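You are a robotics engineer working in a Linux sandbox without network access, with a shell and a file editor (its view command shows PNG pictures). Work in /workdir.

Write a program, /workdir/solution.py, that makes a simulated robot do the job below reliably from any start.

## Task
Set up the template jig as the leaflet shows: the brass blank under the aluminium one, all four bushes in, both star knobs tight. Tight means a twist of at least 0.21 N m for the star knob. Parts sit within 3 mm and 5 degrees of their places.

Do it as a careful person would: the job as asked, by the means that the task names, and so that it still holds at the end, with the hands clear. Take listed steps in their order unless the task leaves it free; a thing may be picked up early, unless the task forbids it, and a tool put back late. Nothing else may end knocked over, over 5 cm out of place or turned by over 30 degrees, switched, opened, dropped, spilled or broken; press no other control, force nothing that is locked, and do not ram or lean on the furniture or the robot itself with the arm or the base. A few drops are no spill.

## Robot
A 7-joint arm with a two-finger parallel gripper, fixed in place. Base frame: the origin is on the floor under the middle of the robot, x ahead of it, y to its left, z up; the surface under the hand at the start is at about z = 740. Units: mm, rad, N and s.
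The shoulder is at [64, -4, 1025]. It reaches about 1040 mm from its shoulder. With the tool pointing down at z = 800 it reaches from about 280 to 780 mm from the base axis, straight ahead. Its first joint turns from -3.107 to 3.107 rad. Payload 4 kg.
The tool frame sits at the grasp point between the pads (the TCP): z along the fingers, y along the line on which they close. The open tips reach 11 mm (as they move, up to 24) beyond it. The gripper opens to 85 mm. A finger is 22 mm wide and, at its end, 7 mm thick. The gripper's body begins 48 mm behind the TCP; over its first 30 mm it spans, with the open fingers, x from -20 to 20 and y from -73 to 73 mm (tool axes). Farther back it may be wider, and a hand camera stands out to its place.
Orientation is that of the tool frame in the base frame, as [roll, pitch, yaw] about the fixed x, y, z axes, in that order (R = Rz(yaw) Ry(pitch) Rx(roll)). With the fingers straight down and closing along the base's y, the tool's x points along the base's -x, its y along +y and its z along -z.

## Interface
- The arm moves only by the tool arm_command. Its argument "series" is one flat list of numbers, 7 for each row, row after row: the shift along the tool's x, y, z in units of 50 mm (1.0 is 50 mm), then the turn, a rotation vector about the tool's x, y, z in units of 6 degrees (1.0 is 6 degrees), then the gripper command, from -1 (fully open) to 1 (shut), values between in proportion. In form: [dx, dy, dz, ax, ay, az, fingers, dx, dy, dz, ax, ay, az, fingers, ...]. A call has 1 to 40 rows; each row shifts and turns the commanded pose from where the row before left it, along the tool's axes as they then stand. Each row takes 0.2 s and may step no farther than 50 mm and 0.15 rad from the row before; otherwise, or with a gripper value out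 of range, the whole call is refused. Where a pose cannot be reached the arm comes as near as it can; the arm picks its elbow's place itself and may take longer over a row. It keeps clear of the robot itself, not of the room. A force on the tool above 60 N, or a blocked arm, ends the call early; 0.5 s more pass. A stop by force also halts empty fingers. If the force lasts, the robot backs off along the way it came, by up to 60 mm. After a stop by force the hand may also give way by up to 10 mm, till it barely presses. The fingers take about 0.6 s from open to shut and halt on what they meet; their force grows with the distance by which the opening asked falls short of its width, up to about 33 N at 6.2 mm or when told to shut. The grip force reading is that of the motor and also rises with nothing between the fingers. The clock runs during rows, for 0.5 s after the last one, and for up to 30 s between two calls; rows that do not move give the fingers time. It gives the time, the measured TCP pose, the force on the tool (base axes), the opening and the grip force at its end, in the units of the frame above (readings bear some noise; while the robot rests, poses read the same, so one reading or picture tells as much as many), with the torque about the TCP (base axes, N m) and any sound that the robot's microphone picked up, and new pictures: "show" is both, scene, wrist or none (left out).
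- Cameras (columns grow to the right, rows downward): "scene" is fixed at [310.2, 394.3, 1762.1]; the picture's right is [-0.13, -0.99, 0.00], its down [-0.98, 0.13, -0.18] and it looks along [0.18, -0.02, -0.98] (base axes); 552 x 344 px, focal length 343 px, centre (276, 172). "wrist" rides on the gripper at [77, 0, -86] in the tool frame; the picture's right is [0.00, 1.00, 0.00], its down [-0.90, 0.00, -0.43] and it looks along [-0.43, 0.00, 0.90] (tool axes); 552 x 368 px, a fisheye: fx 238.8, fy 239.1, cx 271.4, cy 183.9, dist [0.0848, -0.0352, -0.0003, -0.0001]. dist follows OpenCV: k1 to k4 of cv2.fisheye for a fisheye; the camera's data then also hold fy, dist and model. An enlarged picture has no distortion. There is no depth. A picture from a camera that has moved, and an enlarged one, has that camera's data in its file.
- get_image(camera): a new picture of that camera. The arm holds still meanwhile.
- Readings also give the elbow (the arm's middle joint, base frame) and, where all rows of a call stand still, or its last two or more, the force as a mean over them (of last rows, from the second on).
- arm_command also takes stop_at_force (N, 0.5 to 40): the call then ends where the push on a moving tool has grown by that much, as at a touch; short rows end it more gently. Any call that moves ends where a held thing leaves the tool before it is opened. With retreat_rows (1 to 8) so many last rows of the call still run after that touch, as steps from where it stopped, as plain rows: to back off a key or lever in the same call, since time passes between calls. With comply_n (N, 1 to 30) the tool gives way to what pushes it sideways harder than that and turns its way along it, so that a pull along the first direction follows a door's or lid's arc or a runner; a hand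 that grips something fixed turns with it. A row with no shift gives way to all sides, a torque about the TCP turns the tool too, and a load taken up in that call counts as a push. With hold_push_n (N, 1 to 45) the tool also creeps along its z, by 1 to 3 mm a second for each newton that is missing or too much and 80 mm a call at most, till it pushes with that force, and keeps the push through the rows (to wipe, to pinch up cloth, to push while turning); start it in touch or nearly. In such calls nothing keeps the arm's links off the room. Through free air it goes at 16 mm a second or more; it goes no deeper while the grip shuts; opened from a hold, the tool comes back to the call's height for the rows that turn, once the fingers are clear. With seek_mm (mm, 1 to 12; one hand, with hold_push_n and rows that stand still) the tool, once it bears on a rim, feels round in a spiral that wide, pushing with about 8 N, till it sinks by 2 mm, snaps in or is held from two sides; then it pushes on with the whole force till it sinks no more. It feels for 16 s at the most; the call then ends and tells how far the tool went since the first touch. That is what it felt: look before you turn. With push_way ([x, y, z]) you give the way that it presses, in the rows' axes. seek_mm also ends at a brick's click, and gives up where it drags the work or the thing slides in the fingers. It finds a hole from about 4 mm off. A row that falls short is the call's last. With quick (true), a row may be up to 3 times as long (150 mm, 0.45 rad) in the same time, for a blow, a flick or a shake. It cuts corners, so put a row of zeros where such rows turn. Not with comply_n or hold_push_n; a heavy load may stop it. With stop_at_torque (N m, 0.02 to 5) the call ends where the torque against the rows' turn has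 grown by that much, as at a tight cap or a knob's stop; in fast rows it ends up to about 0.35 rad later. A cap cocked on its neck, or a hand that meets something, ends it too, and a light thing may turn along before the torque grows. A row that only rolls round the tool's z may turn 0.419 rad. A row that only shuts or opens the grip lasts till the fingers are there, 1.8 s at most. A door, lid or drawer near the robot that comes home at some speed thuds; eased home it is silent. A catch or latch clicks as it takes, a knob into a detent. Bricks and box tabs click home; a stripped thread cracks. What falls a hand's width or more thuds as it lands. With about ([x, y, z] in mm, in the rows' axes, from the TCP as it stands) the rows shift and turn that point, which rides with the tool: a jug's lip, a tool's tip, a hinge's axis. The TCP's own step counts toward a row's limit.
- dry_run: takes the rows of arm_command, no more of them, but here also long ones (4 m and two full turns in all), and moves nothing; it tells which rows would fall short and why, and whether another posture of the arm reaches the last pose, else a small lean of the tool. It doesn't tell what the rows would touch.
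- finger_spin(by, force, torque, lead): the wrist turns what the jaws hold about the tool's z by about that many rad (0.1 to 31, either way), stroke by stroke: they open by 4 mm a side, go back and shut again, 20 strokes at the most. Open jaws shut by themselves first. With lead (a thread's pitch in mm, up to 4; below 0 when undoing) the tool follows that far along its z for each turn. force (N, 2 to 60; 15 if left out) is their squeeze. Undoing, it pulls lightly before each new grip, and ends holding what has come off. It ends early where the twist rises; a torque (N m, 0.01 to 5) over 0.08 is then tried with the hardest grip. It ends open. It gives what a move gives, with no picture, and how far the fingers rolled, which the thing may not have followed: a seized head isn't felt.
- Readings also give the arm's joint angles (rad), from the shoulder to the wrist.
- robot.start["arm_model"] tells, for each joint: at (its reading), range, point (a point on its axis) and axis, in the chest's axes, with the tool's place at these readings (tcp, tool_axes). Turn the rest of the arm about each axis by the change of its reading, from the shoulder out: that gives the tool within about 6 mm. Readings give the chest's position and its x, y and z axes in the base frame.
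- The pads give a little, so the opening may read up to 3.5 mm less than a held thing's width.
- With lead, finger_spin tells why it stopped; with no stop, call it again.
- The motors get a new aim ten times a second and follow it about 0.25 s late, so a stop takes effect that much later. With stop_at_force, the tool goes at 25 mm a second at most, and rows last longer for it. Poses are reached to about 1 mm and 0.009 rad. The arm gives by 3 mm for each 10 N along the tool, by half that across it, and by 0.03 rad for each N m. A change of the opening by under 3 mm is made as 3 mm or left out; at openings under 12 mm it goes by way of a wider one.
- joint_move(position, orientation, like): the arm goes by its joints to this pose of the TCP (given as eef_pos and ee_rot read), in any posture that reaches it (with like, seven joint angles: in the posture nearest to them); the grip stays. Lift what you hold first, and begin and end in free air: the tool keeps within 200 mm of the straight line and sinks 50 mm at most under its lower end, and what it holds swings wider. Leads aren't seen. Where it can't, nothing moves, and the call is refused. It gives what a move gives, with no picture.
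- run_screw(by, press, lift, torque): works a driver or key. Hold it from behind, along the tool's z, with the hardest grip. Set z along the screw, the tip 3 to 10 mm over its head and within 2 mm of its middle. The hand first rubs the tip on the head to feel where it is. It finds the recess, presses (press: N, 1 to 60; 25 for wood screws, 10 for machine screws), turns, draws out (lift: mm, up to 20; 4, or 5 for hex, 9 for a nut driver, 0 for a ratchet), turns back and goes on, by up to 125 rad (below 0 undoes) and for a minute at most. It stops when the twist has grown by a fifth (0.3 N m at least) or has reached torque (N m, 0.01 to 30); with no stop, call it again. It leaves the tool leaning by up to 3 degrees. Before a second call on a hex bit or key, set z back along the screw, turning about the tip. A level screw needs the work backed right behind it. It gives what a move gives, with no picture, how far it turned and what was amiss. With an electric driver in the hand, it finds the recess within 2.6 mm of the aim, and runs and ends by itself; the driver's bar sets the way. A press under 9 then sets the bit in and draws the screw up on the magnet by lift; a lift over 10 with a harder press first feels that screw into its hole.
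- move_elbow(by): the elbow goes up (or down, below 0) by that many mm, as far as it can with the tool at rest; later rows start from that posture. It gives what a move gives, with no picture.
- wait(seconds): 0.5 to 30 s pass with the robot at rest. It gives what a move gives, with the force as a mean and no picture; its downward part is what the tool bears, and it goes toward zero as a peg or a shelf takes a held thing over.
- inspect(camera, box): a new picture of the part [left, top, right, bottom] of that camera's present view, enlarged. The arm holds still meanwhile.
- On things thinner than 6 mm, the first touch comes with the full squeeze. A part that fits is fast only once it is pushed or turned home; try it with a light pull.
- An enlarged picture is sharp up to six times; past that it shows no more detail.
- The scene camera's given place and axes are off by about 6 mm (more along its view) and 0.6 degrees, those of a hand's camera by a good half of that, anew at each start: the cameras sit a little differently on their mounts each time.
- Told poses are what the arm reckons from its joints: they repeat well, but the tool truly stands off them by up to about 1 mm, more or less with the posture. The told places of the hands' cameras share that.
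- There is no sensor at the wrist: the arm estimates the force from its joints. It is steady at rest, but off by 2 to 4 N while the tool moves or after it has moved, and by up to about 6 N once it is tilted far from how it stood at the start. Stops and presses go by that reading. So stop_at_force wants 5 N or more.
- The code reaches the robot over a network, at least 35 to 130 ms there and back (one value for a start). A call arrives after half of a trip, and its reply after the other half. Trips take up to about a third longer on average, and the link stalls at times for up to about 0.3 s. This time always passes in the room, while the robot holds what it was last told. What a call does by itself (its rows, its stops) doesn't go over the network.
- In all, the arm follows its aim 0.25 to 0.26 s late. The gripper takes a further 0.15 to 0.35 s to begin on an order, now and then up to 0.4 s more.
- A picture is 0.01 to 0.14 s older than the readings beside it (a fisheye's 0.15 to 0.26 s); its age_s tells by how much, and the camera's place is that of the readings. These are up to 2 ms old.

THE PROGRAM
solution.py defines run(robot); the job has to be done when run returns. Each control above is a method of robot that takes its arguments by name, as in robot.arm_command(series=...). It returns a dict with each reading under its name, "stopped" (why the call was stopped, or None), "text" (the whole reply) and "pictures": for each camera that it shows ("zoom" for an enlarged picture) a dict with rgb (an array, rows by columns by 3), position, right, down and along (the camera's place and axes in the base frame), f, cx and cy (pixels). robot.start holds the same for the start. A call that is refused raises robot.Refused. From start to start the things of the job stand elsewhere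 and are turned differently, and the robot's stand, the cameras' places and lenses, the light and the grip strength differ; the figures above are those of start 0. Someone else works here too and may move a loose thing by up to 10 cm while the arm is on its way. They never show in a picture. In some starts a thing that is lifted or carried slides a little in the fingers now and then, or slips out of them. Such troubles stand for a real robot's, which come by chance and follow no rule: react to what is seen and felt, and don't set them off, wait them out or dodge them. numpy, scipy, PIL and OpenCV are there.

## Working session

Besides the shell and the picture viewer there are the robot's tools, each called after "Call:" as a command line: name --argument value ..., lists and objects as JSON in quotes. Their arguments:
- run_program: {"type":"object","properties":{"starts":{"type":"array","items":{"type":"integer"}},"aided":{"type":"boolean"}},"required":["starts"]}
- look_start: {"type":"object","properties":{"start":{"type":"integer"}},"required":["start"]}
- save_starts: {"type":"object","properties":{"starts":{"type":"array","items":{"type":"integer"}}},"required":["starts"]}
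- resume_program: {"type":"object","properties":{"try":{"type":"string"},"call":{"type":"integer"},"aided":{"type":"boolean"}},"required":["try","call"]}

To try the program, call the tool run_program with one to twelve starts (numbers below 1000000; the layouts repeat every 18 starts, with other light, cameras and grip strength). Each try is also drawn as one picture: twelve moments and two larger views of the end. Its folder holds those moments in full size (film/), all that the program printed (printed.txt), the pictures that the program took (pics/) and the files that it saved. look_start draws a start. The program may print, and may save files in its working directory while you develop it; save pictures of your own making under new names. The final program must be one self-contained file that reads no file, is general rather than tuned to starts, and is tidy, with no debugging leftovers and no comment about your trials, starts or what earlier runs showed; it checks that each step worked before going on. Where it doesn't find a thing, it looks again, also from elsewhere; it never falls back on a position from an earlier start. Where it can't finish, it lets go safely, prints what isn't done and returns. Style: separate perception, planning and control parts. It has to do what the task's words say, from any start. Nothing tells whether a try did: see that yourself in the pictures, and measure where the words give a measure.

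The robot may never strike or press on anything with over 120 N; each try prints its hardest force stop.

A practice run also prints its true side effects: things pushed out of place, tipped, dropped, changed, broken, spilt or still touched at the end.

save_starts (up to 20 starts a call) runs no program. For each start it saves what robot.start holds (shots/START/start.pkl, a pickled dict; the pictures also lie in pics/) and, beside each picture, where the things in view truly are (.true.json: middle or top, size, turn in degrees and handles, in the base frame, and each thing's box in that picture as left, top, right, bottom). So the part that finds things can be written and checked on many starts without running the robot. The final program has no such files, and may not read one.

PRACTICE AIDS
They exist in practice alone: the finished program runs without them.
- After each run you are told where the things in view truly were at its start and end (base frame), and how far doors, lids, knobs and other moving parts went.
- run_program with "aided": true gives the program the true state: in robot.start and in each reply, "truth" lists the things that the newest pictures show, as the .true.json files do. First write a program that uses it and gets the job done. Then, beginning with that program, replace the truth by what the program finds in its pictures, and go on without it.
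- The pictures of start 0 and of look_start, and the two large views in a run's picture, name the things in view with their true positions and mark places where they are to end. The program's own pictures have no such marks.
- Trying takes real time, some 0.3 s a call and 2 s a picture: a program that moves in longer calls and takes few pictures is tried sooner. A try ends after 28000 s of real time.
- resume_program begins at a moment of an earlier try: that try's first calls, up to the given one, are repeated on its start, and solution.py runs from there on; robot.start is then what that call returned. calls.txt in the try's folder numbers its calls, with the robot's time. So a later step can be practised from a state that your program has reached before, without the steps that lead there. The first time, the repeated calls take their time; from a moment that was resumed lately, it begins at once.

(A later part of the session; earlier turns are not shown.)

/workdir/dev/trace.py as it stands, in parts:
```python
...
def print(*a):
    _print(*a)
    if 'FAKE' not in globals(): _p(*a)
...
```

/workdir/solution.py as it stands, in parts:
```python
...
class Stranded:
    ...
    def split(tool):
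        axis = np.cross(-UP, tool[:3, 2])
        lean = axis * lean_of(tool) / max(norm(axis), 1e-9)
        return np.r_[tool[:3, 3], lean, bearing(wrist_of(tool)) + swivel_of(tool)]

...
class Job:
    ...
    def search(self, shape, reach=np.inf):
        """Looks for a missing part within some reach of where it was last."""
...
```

View /workdir/dev/a.png

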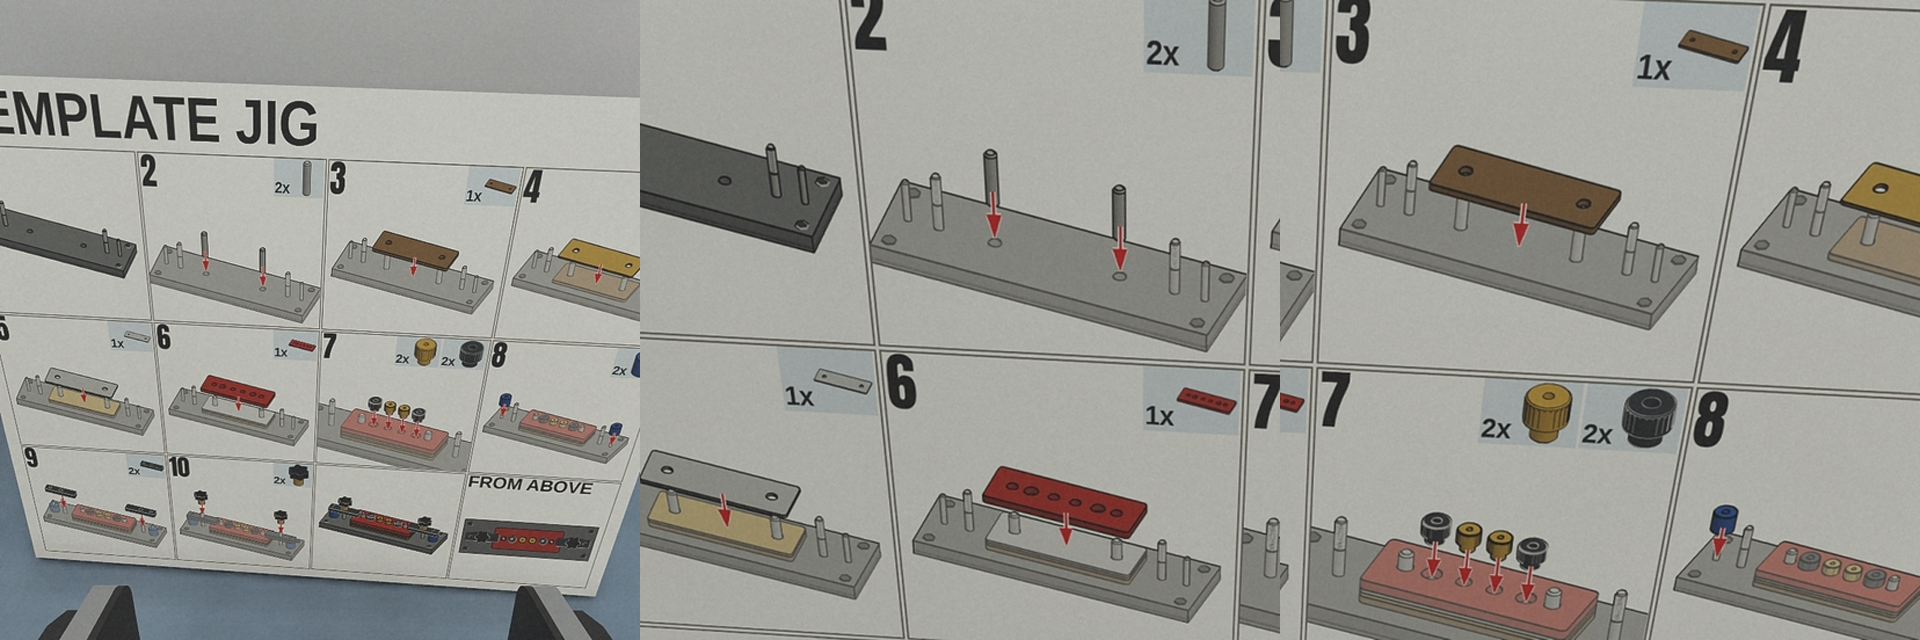

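```bash
cd /workdir; python3 -m pyflakes solution.py 2>&1 | head; python3 - <<'E'
import ast,re,collections
s=open('/workdir/solution.py').read(); t=ast.parse(s)
words=collections.Counter(re.findall(r'[A-Za-z_]\w*',s))
for n in ast.walk(t):
    if isinstance(n,(ast.FunctionDef,ast.ClassDef)) and words[n.name]<2: print('unused',n.name)
    if isinstance(n,ast.Name) and isinstance(n.ctx,ast.Store) and words[n.id]<2: print('unused var',n.id)
    if isinstance(n,ast.Attribute) and isinstance(n.ctx,ast.Store) and words[n.attr]<2: print('unused attr',n.attr)
    if isinstance(n,(ast.Import,ast.ImportFrom)):
        for a in n.names:
            if words[(a.asname or a.name).split('.')[0]]<2: print('unused import',a.name)
    if isinstance(n,ast.FunctionDef):
        body=' '.join(ast.unparse(b) for b in n.body)
        for a in n.args.args:
            if a.arg!='self' and not re.search(r'\b'+a.arg+r'\b',body): print('unused arg',n.name,a.arg)
E
grep -n -i "open(\|pickle\|truth\|trial\|run 0\|start [0-9]\|debug\|todo\|sleep" solution.py; grep -n "print(" solution.py; grep -n "#" solution.py | sed 's/.*#/#/' | head -70
```

```text
python3.13: No module named pyflakes
1878:                print(f'Trying again: {setback}.')
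1943:        print(f'Stopping: {trouble}.')
1945:    print('Not done: ' + '; '.join(job.undone()) if job.undone() else 'The jig is set up and both knobs are tight.')
# ======================================================================================== geometry
# a line of sight, or a finger, may graze it this deeply
# ========================================================================================== models
# midway between the faces, with y across them
# half the size of the faces; nought where the pads meet a round side
# the bulkiest comes first
# how many turns about z look alike
# whether it looks alike upside down
# how high over the table it may be found upright, the usual first
# the degrees by which it can lie toppled
# the angles by which the jaws may come down askew, to turn it square as they close
# how far it may slide into its seat by its own weight
# the score from which it counts as seen
# the share of its edges that the pictures bear out
# the turns in which a round part is offered to the planner
# under each plate
# of another kit, and much like a bush
# from where a knob rests on the end of the thread down to the clamp
# in the leaflet's order
# how many of each there may be
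# the wrist itself
# the camera
# the vision module
# the cable box
# ====================================================================================== perception
# how far off a thing may be that stands on a known level
# by how much two views of the same thing may disagree
# the contrast from which a line is an edge, not grain
# the distances, in mm, within which edges are matched, pass by pass
# so many independent points; neighbours err alike
# shadows are soft
# of edge, in mm
# glare makes anything look grey
# each gets a closer look later
# round parts and knobs may stand turned anyhow
# ======================================================================================== planning
# the gaps that may be left between each pad and a part, the roomier first
# how far the tips pass the middle of a grip
# in the tool frame: the middle of the camera's free field
# a leaflet leans back from its near edge, and rises by less than this for each mm
# a part that lies against a wall shows in front of this
# in the part's frame
# what the closing jaws do to the part
# the ends of a round part are alike at every lean
# how far over the goal the fingers may have to let go
# whether the goal is its seat; else it is only set down, to be gripped anew
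# beside the part
# ========================================================================================= control
# N, at which a guarded move stops
# N, with which a part is pushed along its chamfers
# N m; about twice what counts as tight
# how finely a pose is reached, in shift and in turn
# in the base's frame
# the part in the fingers, in the tool's frame, and its plan
# for a shape that is missing: where it was last, and likely poses
# picks that have failed, and whether a detour for comfort is allowed
# ---------------------------------------------------------------------------- getting about
# ------------------------------------------------------------------------ looking at the bench
# draw the arm out of the scene camera's way
# the part may have knocked them aside as it fell
# -------------------------------------------------------------------------------- moving a part
# whatever has been knocked aside may now be in the fingers' way
# the jaws centre what they take
# whether it has to be threaded into or onto something
# ------------------------------------------------------------------------------------ the job
```

```bash
cd /workdir; python3 - <<'E'
import pickle,glob,collections,re
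C=collections.Counter()
for f in sorted(glob.glob('runs/054_*/log.pkl')):
    L=pickle.load(open(f,'rb'))
    for n,k,o in L:
        if n=='finger_spin': C[str(o['stopped'])]+=1; last=o
for k,v in C.items(): print(v,k)
print(last['text'])
E
```

```text
32 None
16 the twist at the wrist rose to the torque asked for
t: 1387.6
eef_pos: [360.0, -500.6, 826.8]
ee_rot: [-3.124, 0.003, -1.925]
force: [0.2, 0.2, -0.4]
mean force: [0.31, 0.19, -0.42]
ft_torque: [0.05, 0.06, -0.04]
opening: 44.5
grasp_force: 0.1
joint angles: [-0.852, 0.86, 0.365, 1.3, -0.337, 1.031, -0.653]
elbow: [267.1, -244.9, 1298.1]
chest position: [0.1, 0.1, 1024.7]
chest axes: [[1.0, 0.0, 0.0], [0.0, 1.0, 0.0], [0.0, 0.0, 1.0]]
fingers rolled: 9.652
strokes: 6
stopped: the twist at the wrist rose to the torque asked for
```

Call:
run_program --starts '[200,201,202,203,204,205,206,207,208,209,210,211]'

```text
start 200: the program ran to its end; ended at 976 s after 330 calls; force stops 0; side effects: none; picture: runs/056_start200/film.png
truly, at the start (base frame, mm): locating pin middle [522.0, -491.0, 766.0], turned 180.0 degrees; brown backing board middle [190.0, -608.0, 755.0], turned 180.0 degrees; brass blank middle [5.0, -436.0, 753.0], turned 180.0 degrees; long aluminium blank middle [5.0, -608.0, 753.0], turned 180.0 degrees; red drill template middle [5.0, -522.0, 756.0], turned 180.0 degrees; large drill bush middle [383.0, -361.0, 749.0], turned -144.0 degrees; small drill bush middle [548.0, -650.0, 749.0], turned -147.0 degrees; small drill bush middle [318.0, -631.0, 749.0], turned -99.0 degrees; large drill bush middle [591.0, -500.0, 749.0], turned 167.0 degrees; blue heel spacer middle [578.0, -583.0, 750.0], turned 73.0 degrees; strap clamp middle [393.0, -649.0,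 745.0], turned -19.0 degrees; blue heel spacer middle [586.0, -355.0, 750.0], turned 159.0 degrees; strap clamp middle [494.0, -579.0, 745.0], turned 27.0 degrees; star knob middle [263.0, -313.0, 754.0], turned 43.0 degrees; star knob middle [390.0, -253.0, 754.0], turned 48.0 degrees
truly, at the end (base frame, mm): locating pin middle [313.0, -451.0, 767.0], turned 180.0 degrees; locating pin middle [207.0, -452.0, 767.0], turned -179.0 degrees; brass blank middle [261.0, -451.0, 763.0], turned -180.0 degrees; long aluminium blank middle [261.0, -451.0, 766.0], turned -180.0 degrees; red drill template middle [261.0, -452.0, 772.0], turned -180.0 degrees; large drill bush middle [226.0, -452.0, 777.0], turned -143.0 degrees; small drill bush middle [272.0, -452.0, 777.0], turned -44.0 degrees; small drill bush middle [249.0, -452.0, 777.0], turned -97.0 degrees; large drill bush middle [294.0, -452.0, 777.0], turned 153.0 degrees; blue heel spacer middle [386.0, -451.0, 766.0], turned 118.0 degrees; strap clamp middle [160.0, -450.0, 781.0], turned 180.0 degrees; strap clamp middle [360.0, -451.0, 781.0], turned 0.0 degrees; star knob middle [160.0, -451.0, 801.0], turned 15.0 degrees; star knob middle [360.0, -451.0, 801.0], turned 16.0 degrees; brass thumb nut middle [-130.0, -519.0, 746.0], turned -90.0 degrees; template jig leaflet middle [292.0, -818.0, 873.0], turned 178.0 degrees
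Trying again: the small bush slipped out of the fingers.
Trying again: the small bush did not stay as it was put.
The jig is set up and both knobs are tight.

start 201: the program ran to its end; ended at 924 s after 314 calls; force stops 0; side effects: none; picture: runs/056_start201/film.png
truly, at the start (base frame, mm): locating pin middle [572.0, -491.0, 766.0], turned 180.0 degrees; locating pin middle [528.0, -491.0, 766.0], turned 180.0 degrees; brown backing board middle [240.0, -608.0, 755.0], turned 180.0 degrees; brass blank middle [55.0, -439.0, 753.0], turned 179.0 degrees; long aluminium blank middle [55.0, -608.0, 753.0], turned 180.0 degrees; red drill template middle [55.0, -522.0, 756.0], turned 180.0 degrees; large drill bush middle [450.0, -645.0, 749.0], turned 89.0 degrees; small drill bush middle [275.0, -366.0, 749.0], turned -122.0 degrees; small drill bush middle [211.0, -319.0, 749.0], turned 25.0 degrees; large drill bush middle [455.0, -558.0, 749.0], turned 4.0 degrees; blue heel spacer middle [639.0, -501.0, 750.0], turned 22.0 degrees; strap clamp middle [373.0, -609.0, 745.0], turned 168.0 degrees; blue heel spacer middle [528.0, -529.0, 750.0], turned -3.0 degrees; strap clamp middle [385.0, -344.0, 745.0], turned 166.0 degrees; star knob middle [333.0, -506.0, 754.0], turned 75.0 degrees; star knob middle [589.0, -277.0, 754.0], turned 40.0 degrees
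truly, at the end (base frame, mm): locating pin middle [363.0, -452.0, 767.0], turned 179.0 degrees; locating pin middle [257.0, -452.0, 767.0], turned -180.0 degrees; brown backing board middle [309.0, -452.0, 759.0], turned 180.0 degrees; brass blank middle [310.0, -452.0, 763.0], turned -180.0 degrees; long aluminium blank middle [310.0, -452.0, 766.0], turned -180.0 degrees; red drill template middle [309.0, -452.0, 772.0], turned 180.0 degrees; large drill bush middle [343.0, -452.0, 777.0], turned 134.0 degrees; small drill bush middle [298.0, -452.0, 777.0], turned -121.0 degrees; small drill bush middle [320.0, -453.0, 777.0], turned 41.0 degrees; large drill bush middle [275.0, -452.0, 777.0], turned 4.0 degrees; blue heel spacer middle [435.0, -451.0, 766.0], turned 7.0 degrees; strap clamp middle [410.0, -451.0, 781.0], turned 0.0 degrees; blue heel spacer middle [185.0, -451.0, 766.0], turned 102.0 degrees; strap clamp middle [210.0, -452.0, 781.0], turned 180.0 degrees; star knob middle [210.0, -451.0, 801.0], turned 19.0 degrees; star knob middle [410.0, -451.0, 801.0], turned 17.0 degrees
Trying again: the fingers did not close on the heel spacer.
Trying again: the heel spacer is not where it was seen.
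The jig is set up and both knobs are tight.

start 202: the program ran to its end; ended at 866 s after 289 calls; force stops 0; side effects: none; picture: runs/056_start202/film.png
truly, at the start (base frame, mm): locating pin middle [541.0, 522.0, 766.0], turned -90.0 degrees; locating pin middle [541.0, 478.0, 766.0], turned -90.0 degrees; brown backing board middle [658.0, 190.0, 755.0], turned -90.0 degrees; brass blank middle [486.0, 5.0, 753.0], turned -90.0 degrees; long aluminium blank middle [658.0, 5.0, 753.0], turned -90.0 degrees; red drill template middle [572.0, 5.0, 756.0], turned -90.0 degrees; large drill bush middle [627.0, 495.0, 749.0], turned 40.0 degrees; small drill bush middle [404.0, 306.0, 749.0], turned 70.0 degrees; small drill bush middle [355.0, 349.0, 749.0], turned 30.0 degrees; large drill bush middle [632.0, 422.0, 749.0], turned -75.0 degrees; blue heel spacer middle [629.0, 306.0, 750.0], turned 173.0 degrees; strap clamp middle [386.0, 442.0, 745.0], turned -170.0 degrees; blue heel spacer middle [675.0, 548.0, 750.0], turned -149.0 degrees; strap clamp middle [451.0, 553.0, 745.0], turned -43.0 degrees; star knob middle [538.0, 590.0, 754.0], turned 100.0 degrees; star knob middle [375.0, 516.0, 754.0], turned 62.0 degrees
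truly, at the end (base frame, mm): locating pin middle [501.0, 313.0, 766.0], turned -90.0 degrees; locating pin middle [501.0, 207.0, 766.0], turned -90.0 degrees; brown backing board middle [501.0, 260.0, 759.0], turned -90.0 degrees; brass blank middle [501.0, 261.0, 763.0], turned -90.0 degrees; long aluminium blank middle [502.0, 260.0, 766.0], turned -90.0 degrees; red drill template middle [502.0, 260.0, 772.0], turned -90.0 degrees; large drill bush middle [502.0, 294.0, 777.0], turned 72.0 degrees; small drill bush middle [502.0, 250.0, 777.0], turned 71.0 degrees; small drill bush middle [502.0, 271.0, 777.0], turned 31.0 degrees; large drill bush middle [501.0, 227.0, 777.0], turned -75.0 degrees; strap clamp middle [501.0, 160.0, 781.0], turned -90.0 degrees; blue heel spacer middle [502.0, 386.0, 766.0], turned -105.0 degrees; strap clamp middle [502.0, 360.0, 781.0], turned 90.0 degrees; star knob middle [501.0, 360.0, 801.0], turned 104.0 degrees; star knob middle [501.0, 160.0, 801.0], turned -11.0 degrees; brass thumb nut middle [569.0, -130.0, 746.0], turned 0.0 degrees
The jig is set up and both knobs are tight.

start 203: the program ran to its end; ended at 959 s after 309 calls; force stops 0; side effects: none; picture: runs/056_start203/film.png
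truly, at the start (base frame, mm): locating pin middle [541.0, 522.0, 766.0], turned -90.0 degrees; locating pin middle [541.0, 478.0, 766.0], turned -90.0 degrees; brown backing board middle [658.0, 190.0, 755.0], turned -90.0 degrees; brass blank middle [486.0, 5.0, 753.0], turned -90.0 degrees; long aluminium blank middle [658.0, 5.0, 753.0], turned -90.0 degrees; red drill template middle [572.0, 5.0, 756.0], turned -90.0 degrees; large drill bush middle [418.0, 397.0, 749.0], turned -110.0 degrees; small drill bush middle [590.0, 425.0, 749.0], turned 21.0 degrees; small drill bush middle [605.0, 363.0, 749.0], turned -14.0 degrees; large drill bush middle [321.0, 542.0, 749.0], turned -10.0 degrees; blue heel spacer middle [410.0, 173.0, 750.0], turned 2.0 degrees; strap clamp middle [656.0, 339.0, 745.0], turned -109.0 degrees; blue heel spacer middle [637.0, 493.0, 750.0], turned 76.0 degrees; strap clamp middle [709.0, 559.0, 745.0], turned 116.0 degrees; star knob middle [591.0, 518.0, 754.0], turned -91.0 degrees; star knob middle [391.0, 495.0, 754.0], turned -155.0 degrees
truly, at the end (base frame, mm): locating pin middle [501.0, 313.0, 767.0], turned -83.0 degrees; locating pin middle [501.0, 207.0, 767.0], turned -80.0 degrees; brown backing board middle [501.0, 260.0, 759.0], turned -90.0 degrees; brass blank middle [501.0, 260.0, 763.0], turned -90.0 degrees; long aluminium blank middle [502.0, 261.0, 766.0], turned -90.0 degrees; red drill template middle [502.0, 260.0, 772.0], turned -90.0 degrees; large drill bush middle [501.0, 226.0, 777.0], turned -110.0 degrees; small drill bush middle [501.0, 271.0, 777.0], turned 20.0 degrees; small drill bush middle [501.0, 249.0, 777.0], turned -15.0 degrees; large drill bush middle [501.0, 294.0, 777.0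], turned 34.0 degrees; strap clamp middle [501.0, 160.0, 781.0], turned -90.0 degrees; blue heel spacer middle [501.0, 386.0, 766.0], turned 136.0 degrees; strap clamp middle [501.0, 360.0, 781.0], turned 90.0 degrees; star knob middle [501.0, 360.0, 801.0], turned -132.0 degrees; star knob middle [501.0, 160.0, 801.0], turned 170.0 degrees; template jig leaflet middle [843.0, 171.0, 873.0], turned -79.0 degrees
The jig is set up and both knobs are tight.

start 204: the program ran to its end; ended at 864 s after 296 calls; force stops 0; side effects: none; picture: runs/056_start204/film.png
truly, at the start (base frame, mm): locating pin middle [572.0, -541.0, 766.0], turned 180.0 degrees; locating pin middle [528.0, -541.0, 766.0], turned 180.0 degrees; brown backing board middle [240.0, -658.0, 755.0], turned 180.0 degrees; brass blank middle [55.0, -486.0, 753.0], turned 180.0 degrees; long aluminium blank middle [55.0, -658.0, 753.0], turned 180.0 degrees; red drill template middle [55.0, -572.0, 756.0], turned 180.0 degrees; large drill bush middle [335.0, -327.0, 749.0], turned 180.0 degrees; small drill bush middle [188.0, -272.0, 749.0], turned 140.0 degrees; small drill bush middle [253.0, -421.0, 749.0], turned -49.0 degrees; large drill bush middle [436.0, -399.0, 749.0], turned 83.0 degrees; blue heel spacer middle [479.0, -685.0, 750.0], turned 141.0 degrees; strap clamp middle [279.0, -583.0, 745.0], turned -50.0 degrees; blue heel spacer middle [380.0, -631.0, 750.0], turned -102.0 degrees; strap clamp middle [485.0, -597.0, 745.0], turned -131.0 degrees; star knob middle [406.0, -314.0, 754.0], turned -142.0 degrees; star knob middle [573.0, -426.0, 754.0], turned -131.0 degrees
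truly, at the end (base frame, mm): locating pin middle [363.0, -502.0, 767.0], turned 179.0 degrees; locating pin middle [257.0, -501.0, 767.0], turned 178.0 degrees; brown backing board middle [310.0, -501.0, 759.0], turned -180.0 degrees; brass blank middle [310.0, -502.0, 763.0], turned -180.0 degrees; long aluminium blank middle [310.0, -502.0, 766.0], turned -180.0 degrees; red drill template middle [310.0, -502.0, 772.0], turned 180.0 degrees; large drill bush middle [344.0, -502.0, 777.0], turned 179.0 degrees; small drill bush middle [321.0, -502.0, 777.0], turned 81.0 degrees; small drill bush middle [299.0, -502.0, 777.0], turned -49.0 degrees; large drill bush middle [276.0, -502.0, 777.0], turned 80.0 degrees; blue heel spacer middle [436.0, -501.0, 766.0], turned -174.0 degrees; strap clamp middle [209.0, -502.0, 781.0], turned -180.0 degrees; strap clamp middle [410.0, -502.0, 781.0], turned 1.0 degrees; star knob middle [210.0, -501.0, 801.0], turned -164.0 degrees; star knob middle [410.0, -501.0, 801.0], turned -167.0 degrees; brass thumb nut middle [-80.0, -569.0, 746.0], turned -90.0 degrees
The jig is set up and both knobs are tight.

start 205: the program ran to its end; ended at 911 s after 303 calls; force stops 0; side effects: none; picture: runs/056_start205/film.png
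truly, at the start (base frame, mm): locating pin middle [522.0, -541.0, 766.0], turned 180.0 degrees; locating pin middle [478.0, -541.0, 766.0], turned 180.0 degrees; brown backing board middle [190.0, -658.0, 755.0], turned 180.0 degrees; brass blank middle [4.0, -480.0, 753.0], turned 179.0 degrees; long aluminium blank middle [5.0, -658.0, 753.0], turned 180.0 degrees; red drill template middle [5.0, -572.0, 756.0], turned 180.0 degrees; large drill bush middle [122.0, -582.0, 749.0], turned 14.0 degrees; small drill bush middle [344.0, -612.0, 749.0], turned 128.0 degrees; small drill bush middle [21.0, -802.0, 749.0], turned -1.0 degrees; large drill bush middle [383.0, -367.0, 749.0], turned -70.0 degrees; blue heel spacer middle [490.0, -602.0, 750.0], turned 102.0 degrees; strap clamp middle [328.0, -667.0, 745.0], turned -19.0 degrees; blue heel spacer middle [331.0, -420.0, 750.0], turned -173.0 degrees; strap clamp middle [532.0, -669.0, 745.0], turned 78.0 degrees; star knob middle [571.0, -417.0, 754.0], turned -157.0 degrees; star knob middle [513.0, -365.0, 754.0], turned -11.0 degrees
truly, at the end (base frame, mm): locating pin middle [313.0, -501.0, 767.0], turned 179.0 degrees; locating pin middle [207.0, -501.0, 766.0], turned 179.0 degrees; brown backing board middle [260.0, -501.0, 759.0], turned 180.0 degrees; brass blank middle [260.0, -501.0, 763.0], turned 180.0 degrees; long aluminium blank middle [260.0, -501.0, 766.0], turned 180.0 degrees; red drill template middle [260.0, -502.0, 772.0], turned 180.0 degrees; large drill bush middle [226.0, -501.0, 777.0], turned 13.0 degrees; small drill bush middle [248.0, -502.0, 777.0], turned 128.0 degrees; small drill bush middle [271.0, -502.0, 777.0], turned 43.0 degrees; large drill bush middle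 [293.0, -502.0, 777.0], turned -73.0 degrees; blue heel spacer middle [386.0, -502.0, 766.0], turned 117.0 degrees; strap clamp middle [160.0, -501.0, 781.0], turned 180.0 degrees; strap clamp middle [360.0, -502.0, 781.0], turned 0.0 degrees; star knob middle [360.0, -501.0, 801.0], turned -165.0 degrees; star knob middle [160.0, -501.0, 801.0], turned -39.0 degrees; brass thumb nut middle [-130.0, -569.0, 746.0], turned -90.0 degrees
The jig is set up and both knobs are tight.

start 206: the program ran to its end; ended at 899 s after 293 calls; force stops 0; side effects: none; picture: runs/056_start206/film.png
truly, at the start (base frame, mm): locating pin middle [572.0, -491.0, 766.0], turned 180.0 degrees; locating pin middle [528.0, -491.0, 766.0], turned 180.0 degrees; brown backing board middle [240.0, -608.0, 755.0], turned 180.0 degrees; brass blank middle [55.0, -436.0, 753.0], turned 180.0 degrees; long aluminium blank middle [55.0, -608.0, 753.0], turned 180.0 degrees; red drill template middle [55.0, -522.0, 756.0], turned 180.0 degrees; large drill bush middle [565.0, -432.0, 749.0], turned -34.0 degrees; small drill bush middle [643.0, -486.0, 749.0], turned 149.0 degrees; small drill bush middle [299.0, -374.0, 749.0], turned 154.0 degrees; large drill bush middle [227.0, -370.0, 749.0], turned -103.0 degrees; blue heel spacer middle [544.0, -360.0, 750.0], turned 37.0 degrees; strap clamp middle [513.0, -588.0, 745.0], turned -126.0 degrees; blue heel spacer middle [413.0, -306.0, 750.0], turned -44.0 degrees; strap clamp middle [653.0, -554.0, 745.0], turned 168.0 degrees; star knob middle [603.0, -654.0, 754.0], turned -144.0 degrees; star knob middle [317.0, -285.0, 754.0], turned 147.0 degrees
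truly, at the end (base frame, mm): locating pin middle [363.0, -451.0, 767.0], turned 180.0 degrees; locating pin middle [257.0, -451.0, 767.0], turned 179.0 degrees; brown backing board middle [310.0, -451.0, 759.0], turned -180.0 degrees; brass blank middle [310.0, -451.0, 763.0], turned -180.0 degrees; long aluminium blank middle [309.0, -451.0, 766.0], turned -180.0 degrees; red drill template middle [310.0, -451.0, 772.0], turned -180.0 degrees; large drill bush middle [344.0, -452.0, 777.0], turned -35.0 degrees; small drill bush middle [321.0, -451.0, 777.0], turned 151.0 degrees; small drill bush middle [299.0, -451.0, 777.0], turned 155.0 degrees; large drill bush middle [276.0, -451.0, 777.0], turned -104.0 degrees; blue heel spacer middle [436.0, -452.0, 766.0], turned 39.0 degrees; strap clamp middle [210.0, -452.0, 781.0], turned 180.0 degrees; strap clamp middle [410.0, -452.0, 781.0], turned 1.0 degrees; star knob middle [410.0, -451.0, 801.0], turned -168.0 degrees; star knob middle [210.0, -451.0, 801.0], turned 79.0 degrees; brass thumb nut middle [-80.0, -519.0, 746.0], turned -90.0 degrees
The jig is set up and both knobs are tight.

start 207: the program ran to its end; ended at 874 s after 297 calls; force stops 0; side effects: none; picture: runs/056_start207/film.png
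truly, at the start (base frame, mm): locating pin middle [541.0, 522.0, 766.0], turned -90.0 degrees; locating pin middle [541.0, 478.0, 766.0], turned -90.0 degrees; brown backing board middle [658.0, 190.0, 755.0], turned -90.0 degrees; brass blank middle [486.0, 5.0, 753.0], turned -90.0 degrees; long aluminium blank middle [658.0, 5.0, 753.0], turned -90.0 degrees; red drill template middle [572.0, 5.0, 756.0], turned -90.0 degrees; large drill bush middle [747.0, 530.0, 749.0], turned 143.0 degrees; small drill bush middle [330.0, 91.0, 749.0], turned 133.0 degrees; small drill bush middle [399.0, 255.0, 749.0], turned -77.0 degrees; large drill bush middle [635.0, 332.0, 749.0], turned 8.0 degrees; blue heel spacer middle [680.0, 424.0, 750.0], turned 173.0 degrees; strap clamp middle [434.0, 487.0, 745.0], turned 174.0 degrees; blue heel spacer middle [411.0, 414.0, 750.0], turned 148.0 degrees; strap clamp middle [607.0, 600.0, 745.0], turned 68.0 degrees; star knob middle [619.0, 427.0, 754.0], turned 121.0 degrees; star knob middle [309.0, 565.0, 754.0], turned 101.0 degrees
truly, at the end (base frame, mm): locating pin middle [501.0, 313.0, 766.0], turned -91.0 degrees; locating pin middle [501.0, 207.0, 766.0], turned -90.0 degrees; brown backing board middle [501.0, 260.0, 759.0], turned -90.0 degrees; brass blank middle [501.0, 260.0, 763.0], turned -90.0 degrees; long aluminium blank middle [501.0, 260.0, 766.0], turned -90.0 degrees; red drill template middle [501.0, 260.0, 772.0], turned -90.0 degrees; large drill bush middle [501.0, 294.0, 777.0], turned -158.0 degrees; small drill bush middle [501.0, 271.0, 777.0], turned 58.0 degrees; small drill bush middle [501.0, 249.0, 785.0], turned -20.0 degrees; large drill bush middle [501.0, 226.0, 777.0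], turned 10.0 degrees; blue heel spacer middle [501.0, 386.0, 766.0], turned -157.0 degrees; strap clamp middle [502.0, 160.0, 781.0], turned -90.0 degrees; strap clamp middle [502.0, 360.0, 781.0], turned 90.0 degrees; star knob middle [501.0, 160.0, 801.0], turned 50.0 degrees; star knob middle [501.0, 360.0, 801.0], turned 46.0 degrees; brass thumb nut middle [569.0, -130.0, 746.0], turned 0.0 degrees
Trying again: the fingers did not close on the small bush.
The jig is set up and both knobs are tight.

start 208: the program ran to its end; ended at 1148 s after 374 calls; force stops 0; side effects: none; picture: runs/056_start208/film.png
truly, at the start (base frame, mm): locating pin middle [541.0, 522.0, 766.0], turned -90.0 degrees; locating pin middle [541.0, 478.0, 766.0], turned -90.0 degrees; brown backing board middle [658.0, 190.0, 755.0], turned -90.0 degrees; brass blank middle [486.0, 5.0, 753.0], turned -90.0 degrees; long aluminium blank middle [658.0, 5.0, 753.0], turned -90.0 degrees; red drill template middle [576.0, 5.0, 756.0], turned -91.0 degrees; large drill bush middle [619.0, 463.0, 749.0], turned 102.0 degrees; small drill bush middle [362.0, 417.0, 749.0], turned 139.0 degrees; small drill bush middle [407.0, 358.0, 749.0], turned -4.0 degrees; large drill bush middle [354.0, 474.0, 749.0], turned -30.0 degrees; blue heel spacer middle [434.0, 244.0, 750.0], turned -118.0 degrees; strap clamp middle [592.0, 337.0, 745.0], turned 102.0 degrees; blue heel spacer middle [312.0, 420.0, 750.0], turned -175.0 degrees; strap clamp middle [486.0, 595.0, 745.0], turned 157.0 degrees; star knob middle [604.0, 611.0, 754.0], turned -111.0 degrees; star knob middle [647.0, 399.0, 754.0], turned 96.0 degrees
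truly, at the end (base frame, mm): locating pin middle [501.0, 313.0, 767.0], turned -91.0 degrees; locating pin middle [501.0, 207.0, 767.0], turned -91.0 degrees; brown backing board middle [501.0, 260.0, 759.0], turned -90.0 degrees; brass blank middle [501.0, 261.0, 763.0], turned 90.0 degrees; long aluminium blank middle [501.0, 261.0, 766.0], turned -90.0 degrees; red drill template middle [502.0, 261.0, 772.0], turned -90.0 degrees; large drill bush middle [502.0, 227.0, 777.0], turned 103.0 degrees; small drill bush middle [502.0, 272.0, 777.0], turned 25.0 degrees; small drill bush middle [502.0, 250.0, 777.0], turned -4.0 degrees; large drill bush middle [502.0, 295.0, 777.0], turned -29.0 degrees; strap clamp middle [501.0, 161.0, 781.0], turned -90.0 degrees; blue heel spacer middle [501.0, 386.0, 766.0], turned -173.0 degrees; strap clamp middle [502.0, 360.0, 781.0], turned 90.0 degrees; star knob middle [501.0, 360.0, 801.0], turned -75.0 degrees; star knob middle [501.0, 160.0, 801.0], turned 50.0 degrees; brass thumb nut middle [569.0, -130.0, 746.0], turned 0.0 degrees
Trying again: the brass blank slipped out of the fingers.
Trying again: the fingers did not close on the small bush.
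Trying again: the small bush is not where it was seen.
Trying again: the small bush did not stay as it was put.
The jig is set up and both knobs are tight.

start 209: the program ran to its end; ended at 922 s after 311 calls; force stops 0; side effects: none; picture: runs/056_start209/film.png
truly, at the start (base frame, mm): locating pin middle [541.0, 472.0, 766.0], turned -90.0 degrees; locating pin middle [541.0, 428.0, 766.0], turned -90.0 degrees; brown backing board middle [658.0, 140.0, 755.0], turned -90.0 degrees; brass blank middle [486.0, -45.0, 753.0], turned -90.0 degrees; long aluminium blank middle [658.0, -45.0, 753.0], turned -90.0 degrees; red drill template middle [572.0, -45.0, 756.0], turned -90.0 degrees; large drill bush middle [587.0, 306.0, 749.0], turned 59.0 degrees; small drill bush middle [307.0, 350.0, 749.0], turned 41.0 degrees; small drill bush middle [448.0, 410.0, 749.0], turned -132.0 degrees; large drill bush middle [615.0, 371.0, 749.0], turned -159.0 degrees; blue heel spacer middle [353.0, 544.0, 750.0], turned -157.0 degrees; strap clamp middle [599.0, 96.0, 745.0], turned -79.0 degrees; blue heel spacer middle [493.0, 413.0, 750.0], turned -114.0 degrees; strap clamp middle [705.0, 484.0, 745.0], turned -110.0 degrees; star knob middle [606.0, 494.0, 754.0], turned -22.0 degrees; star knob middle [413.0, 305.0, 754.0], turned -47.0 degrees
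truly, at the end (base frame, mm): locating pin middle [501.0, 263.0, 767.0], turned -90.0 degrees; locating pin middle [501.0, 157.0, 767.0], turned -90.0 degrees; brown backing board middle [502.0, 210.0, 759.0], turned -90.0 degrees; brass blank middle [502.0, 211.0, 763.0], turned -90.0 degrees; long aluminium blank middle [502.0, 211.0, 766.0], turned -90.0 degrees; red drill template middle [502.0, 211.0, 772.0], turned -90.0 degrees; large drill bush middle [502.0, 177.0, 777.0], turned 59.0 degrees; small drill bush middle [502.0, 222.0, 777.0], turned 42.0 degrees; small drill bush middle [502.0, 200.0, 777.0], turned -130.0 degrees; large drill bush middle [502.0, 245.0, 777.0], turned -161.0 degrees; blue heel spacer middle [501.0, 337.0, 766.0], turned -8.0 degrees; strap clamp middle [502.0, 111.0, 781.0], turned -90.0 degrees; strap clamp middle [501.0, 310.0, 781.0], turned 90.0 degrees; star knob middle [501.0, 310.0, 801.0], turned -72.0 degrees; star knob middle [501.0, 110.0, 801.0], turned -69.0 degrees; template jig leaflet middle [851.0, 197.0, 873.0], turned -94.0 degrees
Trying again: the heel spacer is not where it was seen.
The jig is set up and both knobs are tight.

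start 210: the program ran to its end; ended at 904 s after 294 calls; force stops 0; side effects: none; picture: runs/056_start210/film.png
truly, at the start (base frame, mm): locating pin middle [541.0, 522.0, 766.0], turned -90.0 degrees; locating pin middle [541.0, 478.0, 766.0], turned -90.0 degrees; brown backing board middle [658.0, 190.0, 755.0], turned -90.0 degrees; brass blank middle [486.0, 5.0, 753.0], turned -90.0 degrees; long aluminium blank middle [658.0, 5.0, 753.0], turned -90.0 degrees; red drill template middle [572.0, 5.0, 756.0], turned -90.0 degrees; large drill bush middle [703.0, 481.0, 749.0], turned 149.0 degrees; small drill bush middle [580.0, 394.0, 749.0], turned -66.0 degrees; small drill bush middle [415.0, 193.0, 749.0], turned 113.0 degrees; large drill bush middle [408.0, 393.0, 749.0], turned 77.0 degrees; blue heel spacer middle [369.0, 213.0, 750.0], turned 143.0 degrees; strap clamp middle [678.0, 399.0, 745.0], turned -41.0 degrees; blue heel spacer middle [598.0, 457.0, 750.0], turned -95.0 degrees; strap clamp middle [648.0, 559.0, 745.0], turned 164.0 degrees; star knob middle [679.0, 331.0, 754.0], turned 18.0 degrees; star knob middle [358.0, 369.0, 754.0], turned 48.0 degrees
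truly, at the end (base frame, mm): locating pin middle [501.0, 313.0, 767.0], turned -89.0 degrees; locating pin middle [501.0, 207.0, 767.0], turned -91.0 degrees; brown backing board middle [501.0, 260.0, 759.0], turned -90.0 degrees; brass blank middle [501.0, 261.0, 763.0], turned -90.0 degrees; long aluminium blank middle [501.0, 260.0, 766.0], turned -90.0 degrees; red drill template middle [501.0, 260.0, 772.0], turned -90.0 degrees; large drill bush middle [501.0, 295.0, 777.0], turned 180.0 degrees; small drill bush middle [502.0, 271.0, 777.0], turned -37.0 degrees; small drill bush middle [502.0, 250.0, 777.0], turned 112.0 degrees; large drill bush middle [502.0, 227.0, 777.0], turned 76.0 degrees; strap clamp middle [501.0, 160.0, 781.0], turned -90.0 degrees; blue heel spacer middle [501.0, 386.0, 766.0], turned -50.0 degrees; strap clamp middle [501.0, 360.0, 781.0], turned 89.0 degrees; star knob middle [501.0, 360.0, 801.0], turned -14.0 degrees; star knob middle [501.0, 160.0, 801.0], turned -12.0 degrees; brass thumb nut middle [569.0, -130.0, 746.0], turned 0.0 degrees
The jig is set up and both knobs are tight.

start 211: the program ran to its end; ended at 923 s after 302 calls; force stops 0; side effects: none; picture: runs/056_start211/film.png
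truly, at the start (base frame, mm): locating pin middle [541.0, 472.0, 766.0], turned -90.0 degrees; locating pin middle [541.0, 428.0, 766.0], turned -90.0 degrees; brown backing board middle [664.0, 139.0, 755.0], turned -89.0 degrees; brass blank middle [486.0, -45.0, 753.0], turned -90.0 degrees; long aluminium blank middle [658.0, -45.0, 753.0], turned -90.0 degrees; red drill template middle [572.0, -45.0, 756.0], turned -90.0 degrees; large drill bush middle [367.0, 130.0, 749.0], turned -176.0 degrees; small drill bush middle [360.0, 438.0, 749.0], turned -29.0 degrees; small drill bush middle [310.0, 63.0, 749.0], turned 4.0 degrees; large drill bush middle [331.0, 338.0, 749.0], turned 18.0 degrees; blue heel spacer middle [659.0, 544.0, 750.0], turned -144.0 degrees; strap clamp middle [398.0, 294.0, 745.0], turned -116.0 degrees; blue heel spacer middle [409.0, 136.0, 750.0], turned -37.0 degrees; strap clamp middle [432.0, 408.0, 745.0], turned 68.0 degrees; star knob middle [653.0, 429.0, 754.0], turned -44.0 degrees; star knob middle [282.0, 522.0, 754.0], turned 37.0 degrees
truly, at the end (base frame, mm): locating pin middle [502.0, 263.0, 767.0], turned -90.0 degrees; locating pin middle [501.0, 157.0, 767.0], turned -89.0 degrees; brown backing board middle [501.0, 210.0, 759.0], turned -90.0 degrees; brass blank middle [501.0, 210.0, 763.0], turned -90.0 degrees; long aluminium blank middle [502.0, 210.0, 766.0], turned -90.0 degrees; red drill template middle [502.0, 210.0, 772.0], turned -90.0 degrees; large drill bush middle [502.0, 176.0, 777.0], turned -147.0 degrees; small drill bush middle [502.0, 221.0, 777.0], turned -29.0 degrees; small drill bush middle [502.0, 199.0, 777.0], turned 4.0 degrees; large drill bush middle [502.0, 244.0,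 777.0], turned 17.0 degrees; blue heel spacer middle [501.0, 337.0, 766.0], turned -130.0 degrees; strap clamp middle [502.0, 111.0, 781.0], turned -90.0 degrees; strap clamp middle [501.0, 310.0, 781.0], turned 90.0 degrees; star knob middle [501.0, 110.0, 801.0], turned -64.0 degrees; star knob middle [501.0, 310.0, 801.0], turned -12.0 degrees; template jig leaflet middle [840.0, 146.0, 873.0], turned -91.0 degrees
Trying again: the small bush slipped out of the fingers.
The jig is set up and both knobs are tight.
```

```bash
cd /workdir; ls runs/056_start207 runs/056_start207/pics | head -150 | tr '\n' ' '; sed -n 100,175p runs/056_start207/calls.txt | cut -c1-150
```

```text
runs/056_start207: calls.txt film film.png pics printed.txt solution.py  runs/056_start207/pics: 000_scene.json 000_scene.png 000_wrist.json 000_wrist.png 001_scene.json 001_scene.png 006_wrist.json 006_wrist.png 008_wrist.json 008_wrist.png 011_zoom.json 011_zoom.png 013_zoom.json 013_zoom.png 016_zoom.json 016_zoom.png 019_zoom.json 019_zoom.png 022_zoom.json 022_zoom.png 024_zoom.json 024_zoom.png 027_zoom.json 027_zoom.png 030_zoom.json 030_zoom.png 033_zoom.json 033_zoom.png 036_zoom.json 036_zoom.png 039_zoom.json 039_zoom.png 042_zoom.json 042_zoom.png 045_zoom.json 045_zoom.png 053_zoom.json 053_zoom.png 060_zoom.json 060_zoom.png 062_zoom.json 062_zoom.png 070_zoom.json 070_zoom.png 077_zoom.json 077_zoom.png 079_zoom.json 079_zoom.png 086_zoom.json 086_zoom.png 094_zoom.json 094_zoom.png 096_zoom.json 096_zoom.png 103_zoom.json 103_zoom.png 110_zoom.json 110_zoom.png 112_zoom.json 112_zoom.png 120_zoom.json 120_zoom.png 126_zoom.json 126_zoom.png 129_zoom.json 129_zoom.png 136_zoom.json 136_zoom.png 142_zoom.json 142_zoom.png 145_zoom.json 145_zoom.png 153_zoom.json 153_zoom.png 159_zoom.json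 159_zoom.png 166_zoom.json 166_zoom.png 168_zoom.json 168_zoom.png 175_zoom.json 175_zoom.png 182_zoom.json 182_zoom.png 184_zoom.json 184_zoom.png 191_zoom.json 191_zoom.png 197_zoom.json 197_zoom.png 201_zoom.json 201_zoom.png 207_zoom.json 207_zoom.png 216_zoom.json 216_zoom.png 218_zoom.json 218_zoom.png 225_zoom.json 225_zoom.png 234_zoom.json 234_zoom.png 236_zoom.json 236_zoom.png 243_zoom.json 243_zoom.png 250_zoom.json 250_zoom.png 252_zoom.json 252_zoom.png 259_zoom.json 259_zoom.png 266_zoom.json 266_zoom.png 269_zoom.json 269_zoom.png 275_zoom.json 275_zoom.png 283_zoom.json 283_zoom.png 285_zoom.json 285_zoom.png 291_zoom.json 291_zoom.png 298_zoom.json 298_zoom.png 310_zoom.json 310_zoom.png 315_zoom.json 315_zoom.png 321_zoom.json 321_zoom.png 329_zoom.json 329_zoom.png 341_zoom.json 341_zoom.png 100 184.6 s arm_command
101 184.7 s inspect
102 187.7 s arm_command
103 187.7 s inspect
104 189.2 s arm_command
105 191.4 s arm_command
106 193.2 s arm_command
107 194.9 s arm_command
108 198.6 s arm_command
109 198.6 s inspect
110 199.9 s arm_command
111 202.0 s arm_command
112 203.6 s arm_command
113 205.7 s arm_command
114 206.9 s arm_command
115 206.9 s inspect
116 210.4 s arm_command
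117 210.5 s inspect
118 212.2 s arm_command
119 214.3 s arm_command
120 215.5 s arm_command
121 217.1 s arm_command
122 219.4 s arm_command
123 221.7 s arm_command
124 221.7 s inspect
125 223.4 s arm_command
126 225.6 s arm_command
127 226.9 s arm_command
128 228.7 s arm_command
129 230.9 s arm_command
130 230.9 s inspect
131 232.6 s arm_command
132 234.1 s arm_command
133 235.7 s arm_command
134 237.8 s arm_command
135 238.9 s arm_command
136 239.0 s inspect
137 242.4 s arm_command
138 242.4 s inspect
139 244.5 s arm_command
140 246.7 s arm_command
141 248.0 s arm_command
142 249.8 s arm_command
143 254.4 s arm_command
144 254.4 s inspect
145 255.7 s arm_command
146 257.3 s arm_command
147 258.8 s arm_command
148 261.0 s arm_command
149 262.1 s arm_command
150 262.2 s inspect
151 269.4 s arm_command
152 269.4 s inspect
153 271.2 s arm_command
154 273.3 s arm_command
155 274.5 s arm_command
156 276.2 s arm_command
157 279.2 s arm_command
158 279.3 s inspect
159 280.6 s arm_command
160 282.1 s arm_command
161 283.7 s arm_command
162 285.8 s arm_command
163 286.9 s arm_command
164 287.0 s inspect
165 292.5 s arm_command
166 293.7 s arm_command
167 293.7 s inspect
168 296.3 s arm_command
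169 298.6 s arm_command
170 300.2 s arm_command
171 301.9 s arm_command
172 307.2 s arm_command
173 307.2 s inspect
174 308.5 s arm_command
175 309.7 s arm_command
```

```bash
cd /workdir; python3 - <<'E'
import cv2,numpy as np
ns=[145,153,159,166,168,175,182,184,191,197,201,207,216,218,225,234]
ims=[]
for n in ns:
    im=cv2.resize(cv2.imread(f'runs/056_start207/pics/{n:03d}_zoom.png'),(400,400),interpolation=cv2.INTER_AREA)
    im=(255*(im/255.)**0.75).astype(np.uint8)
    cv2.putText(im,str(n),(5,25),0,0.9,(0,255,0),2); ims.append(im)
cv2.imwrite('dev/a.png',np.vstack([np.hstack(ims[i*4:i*4+4]) for i in range(4)]))
E
```

```text
(no output)
```

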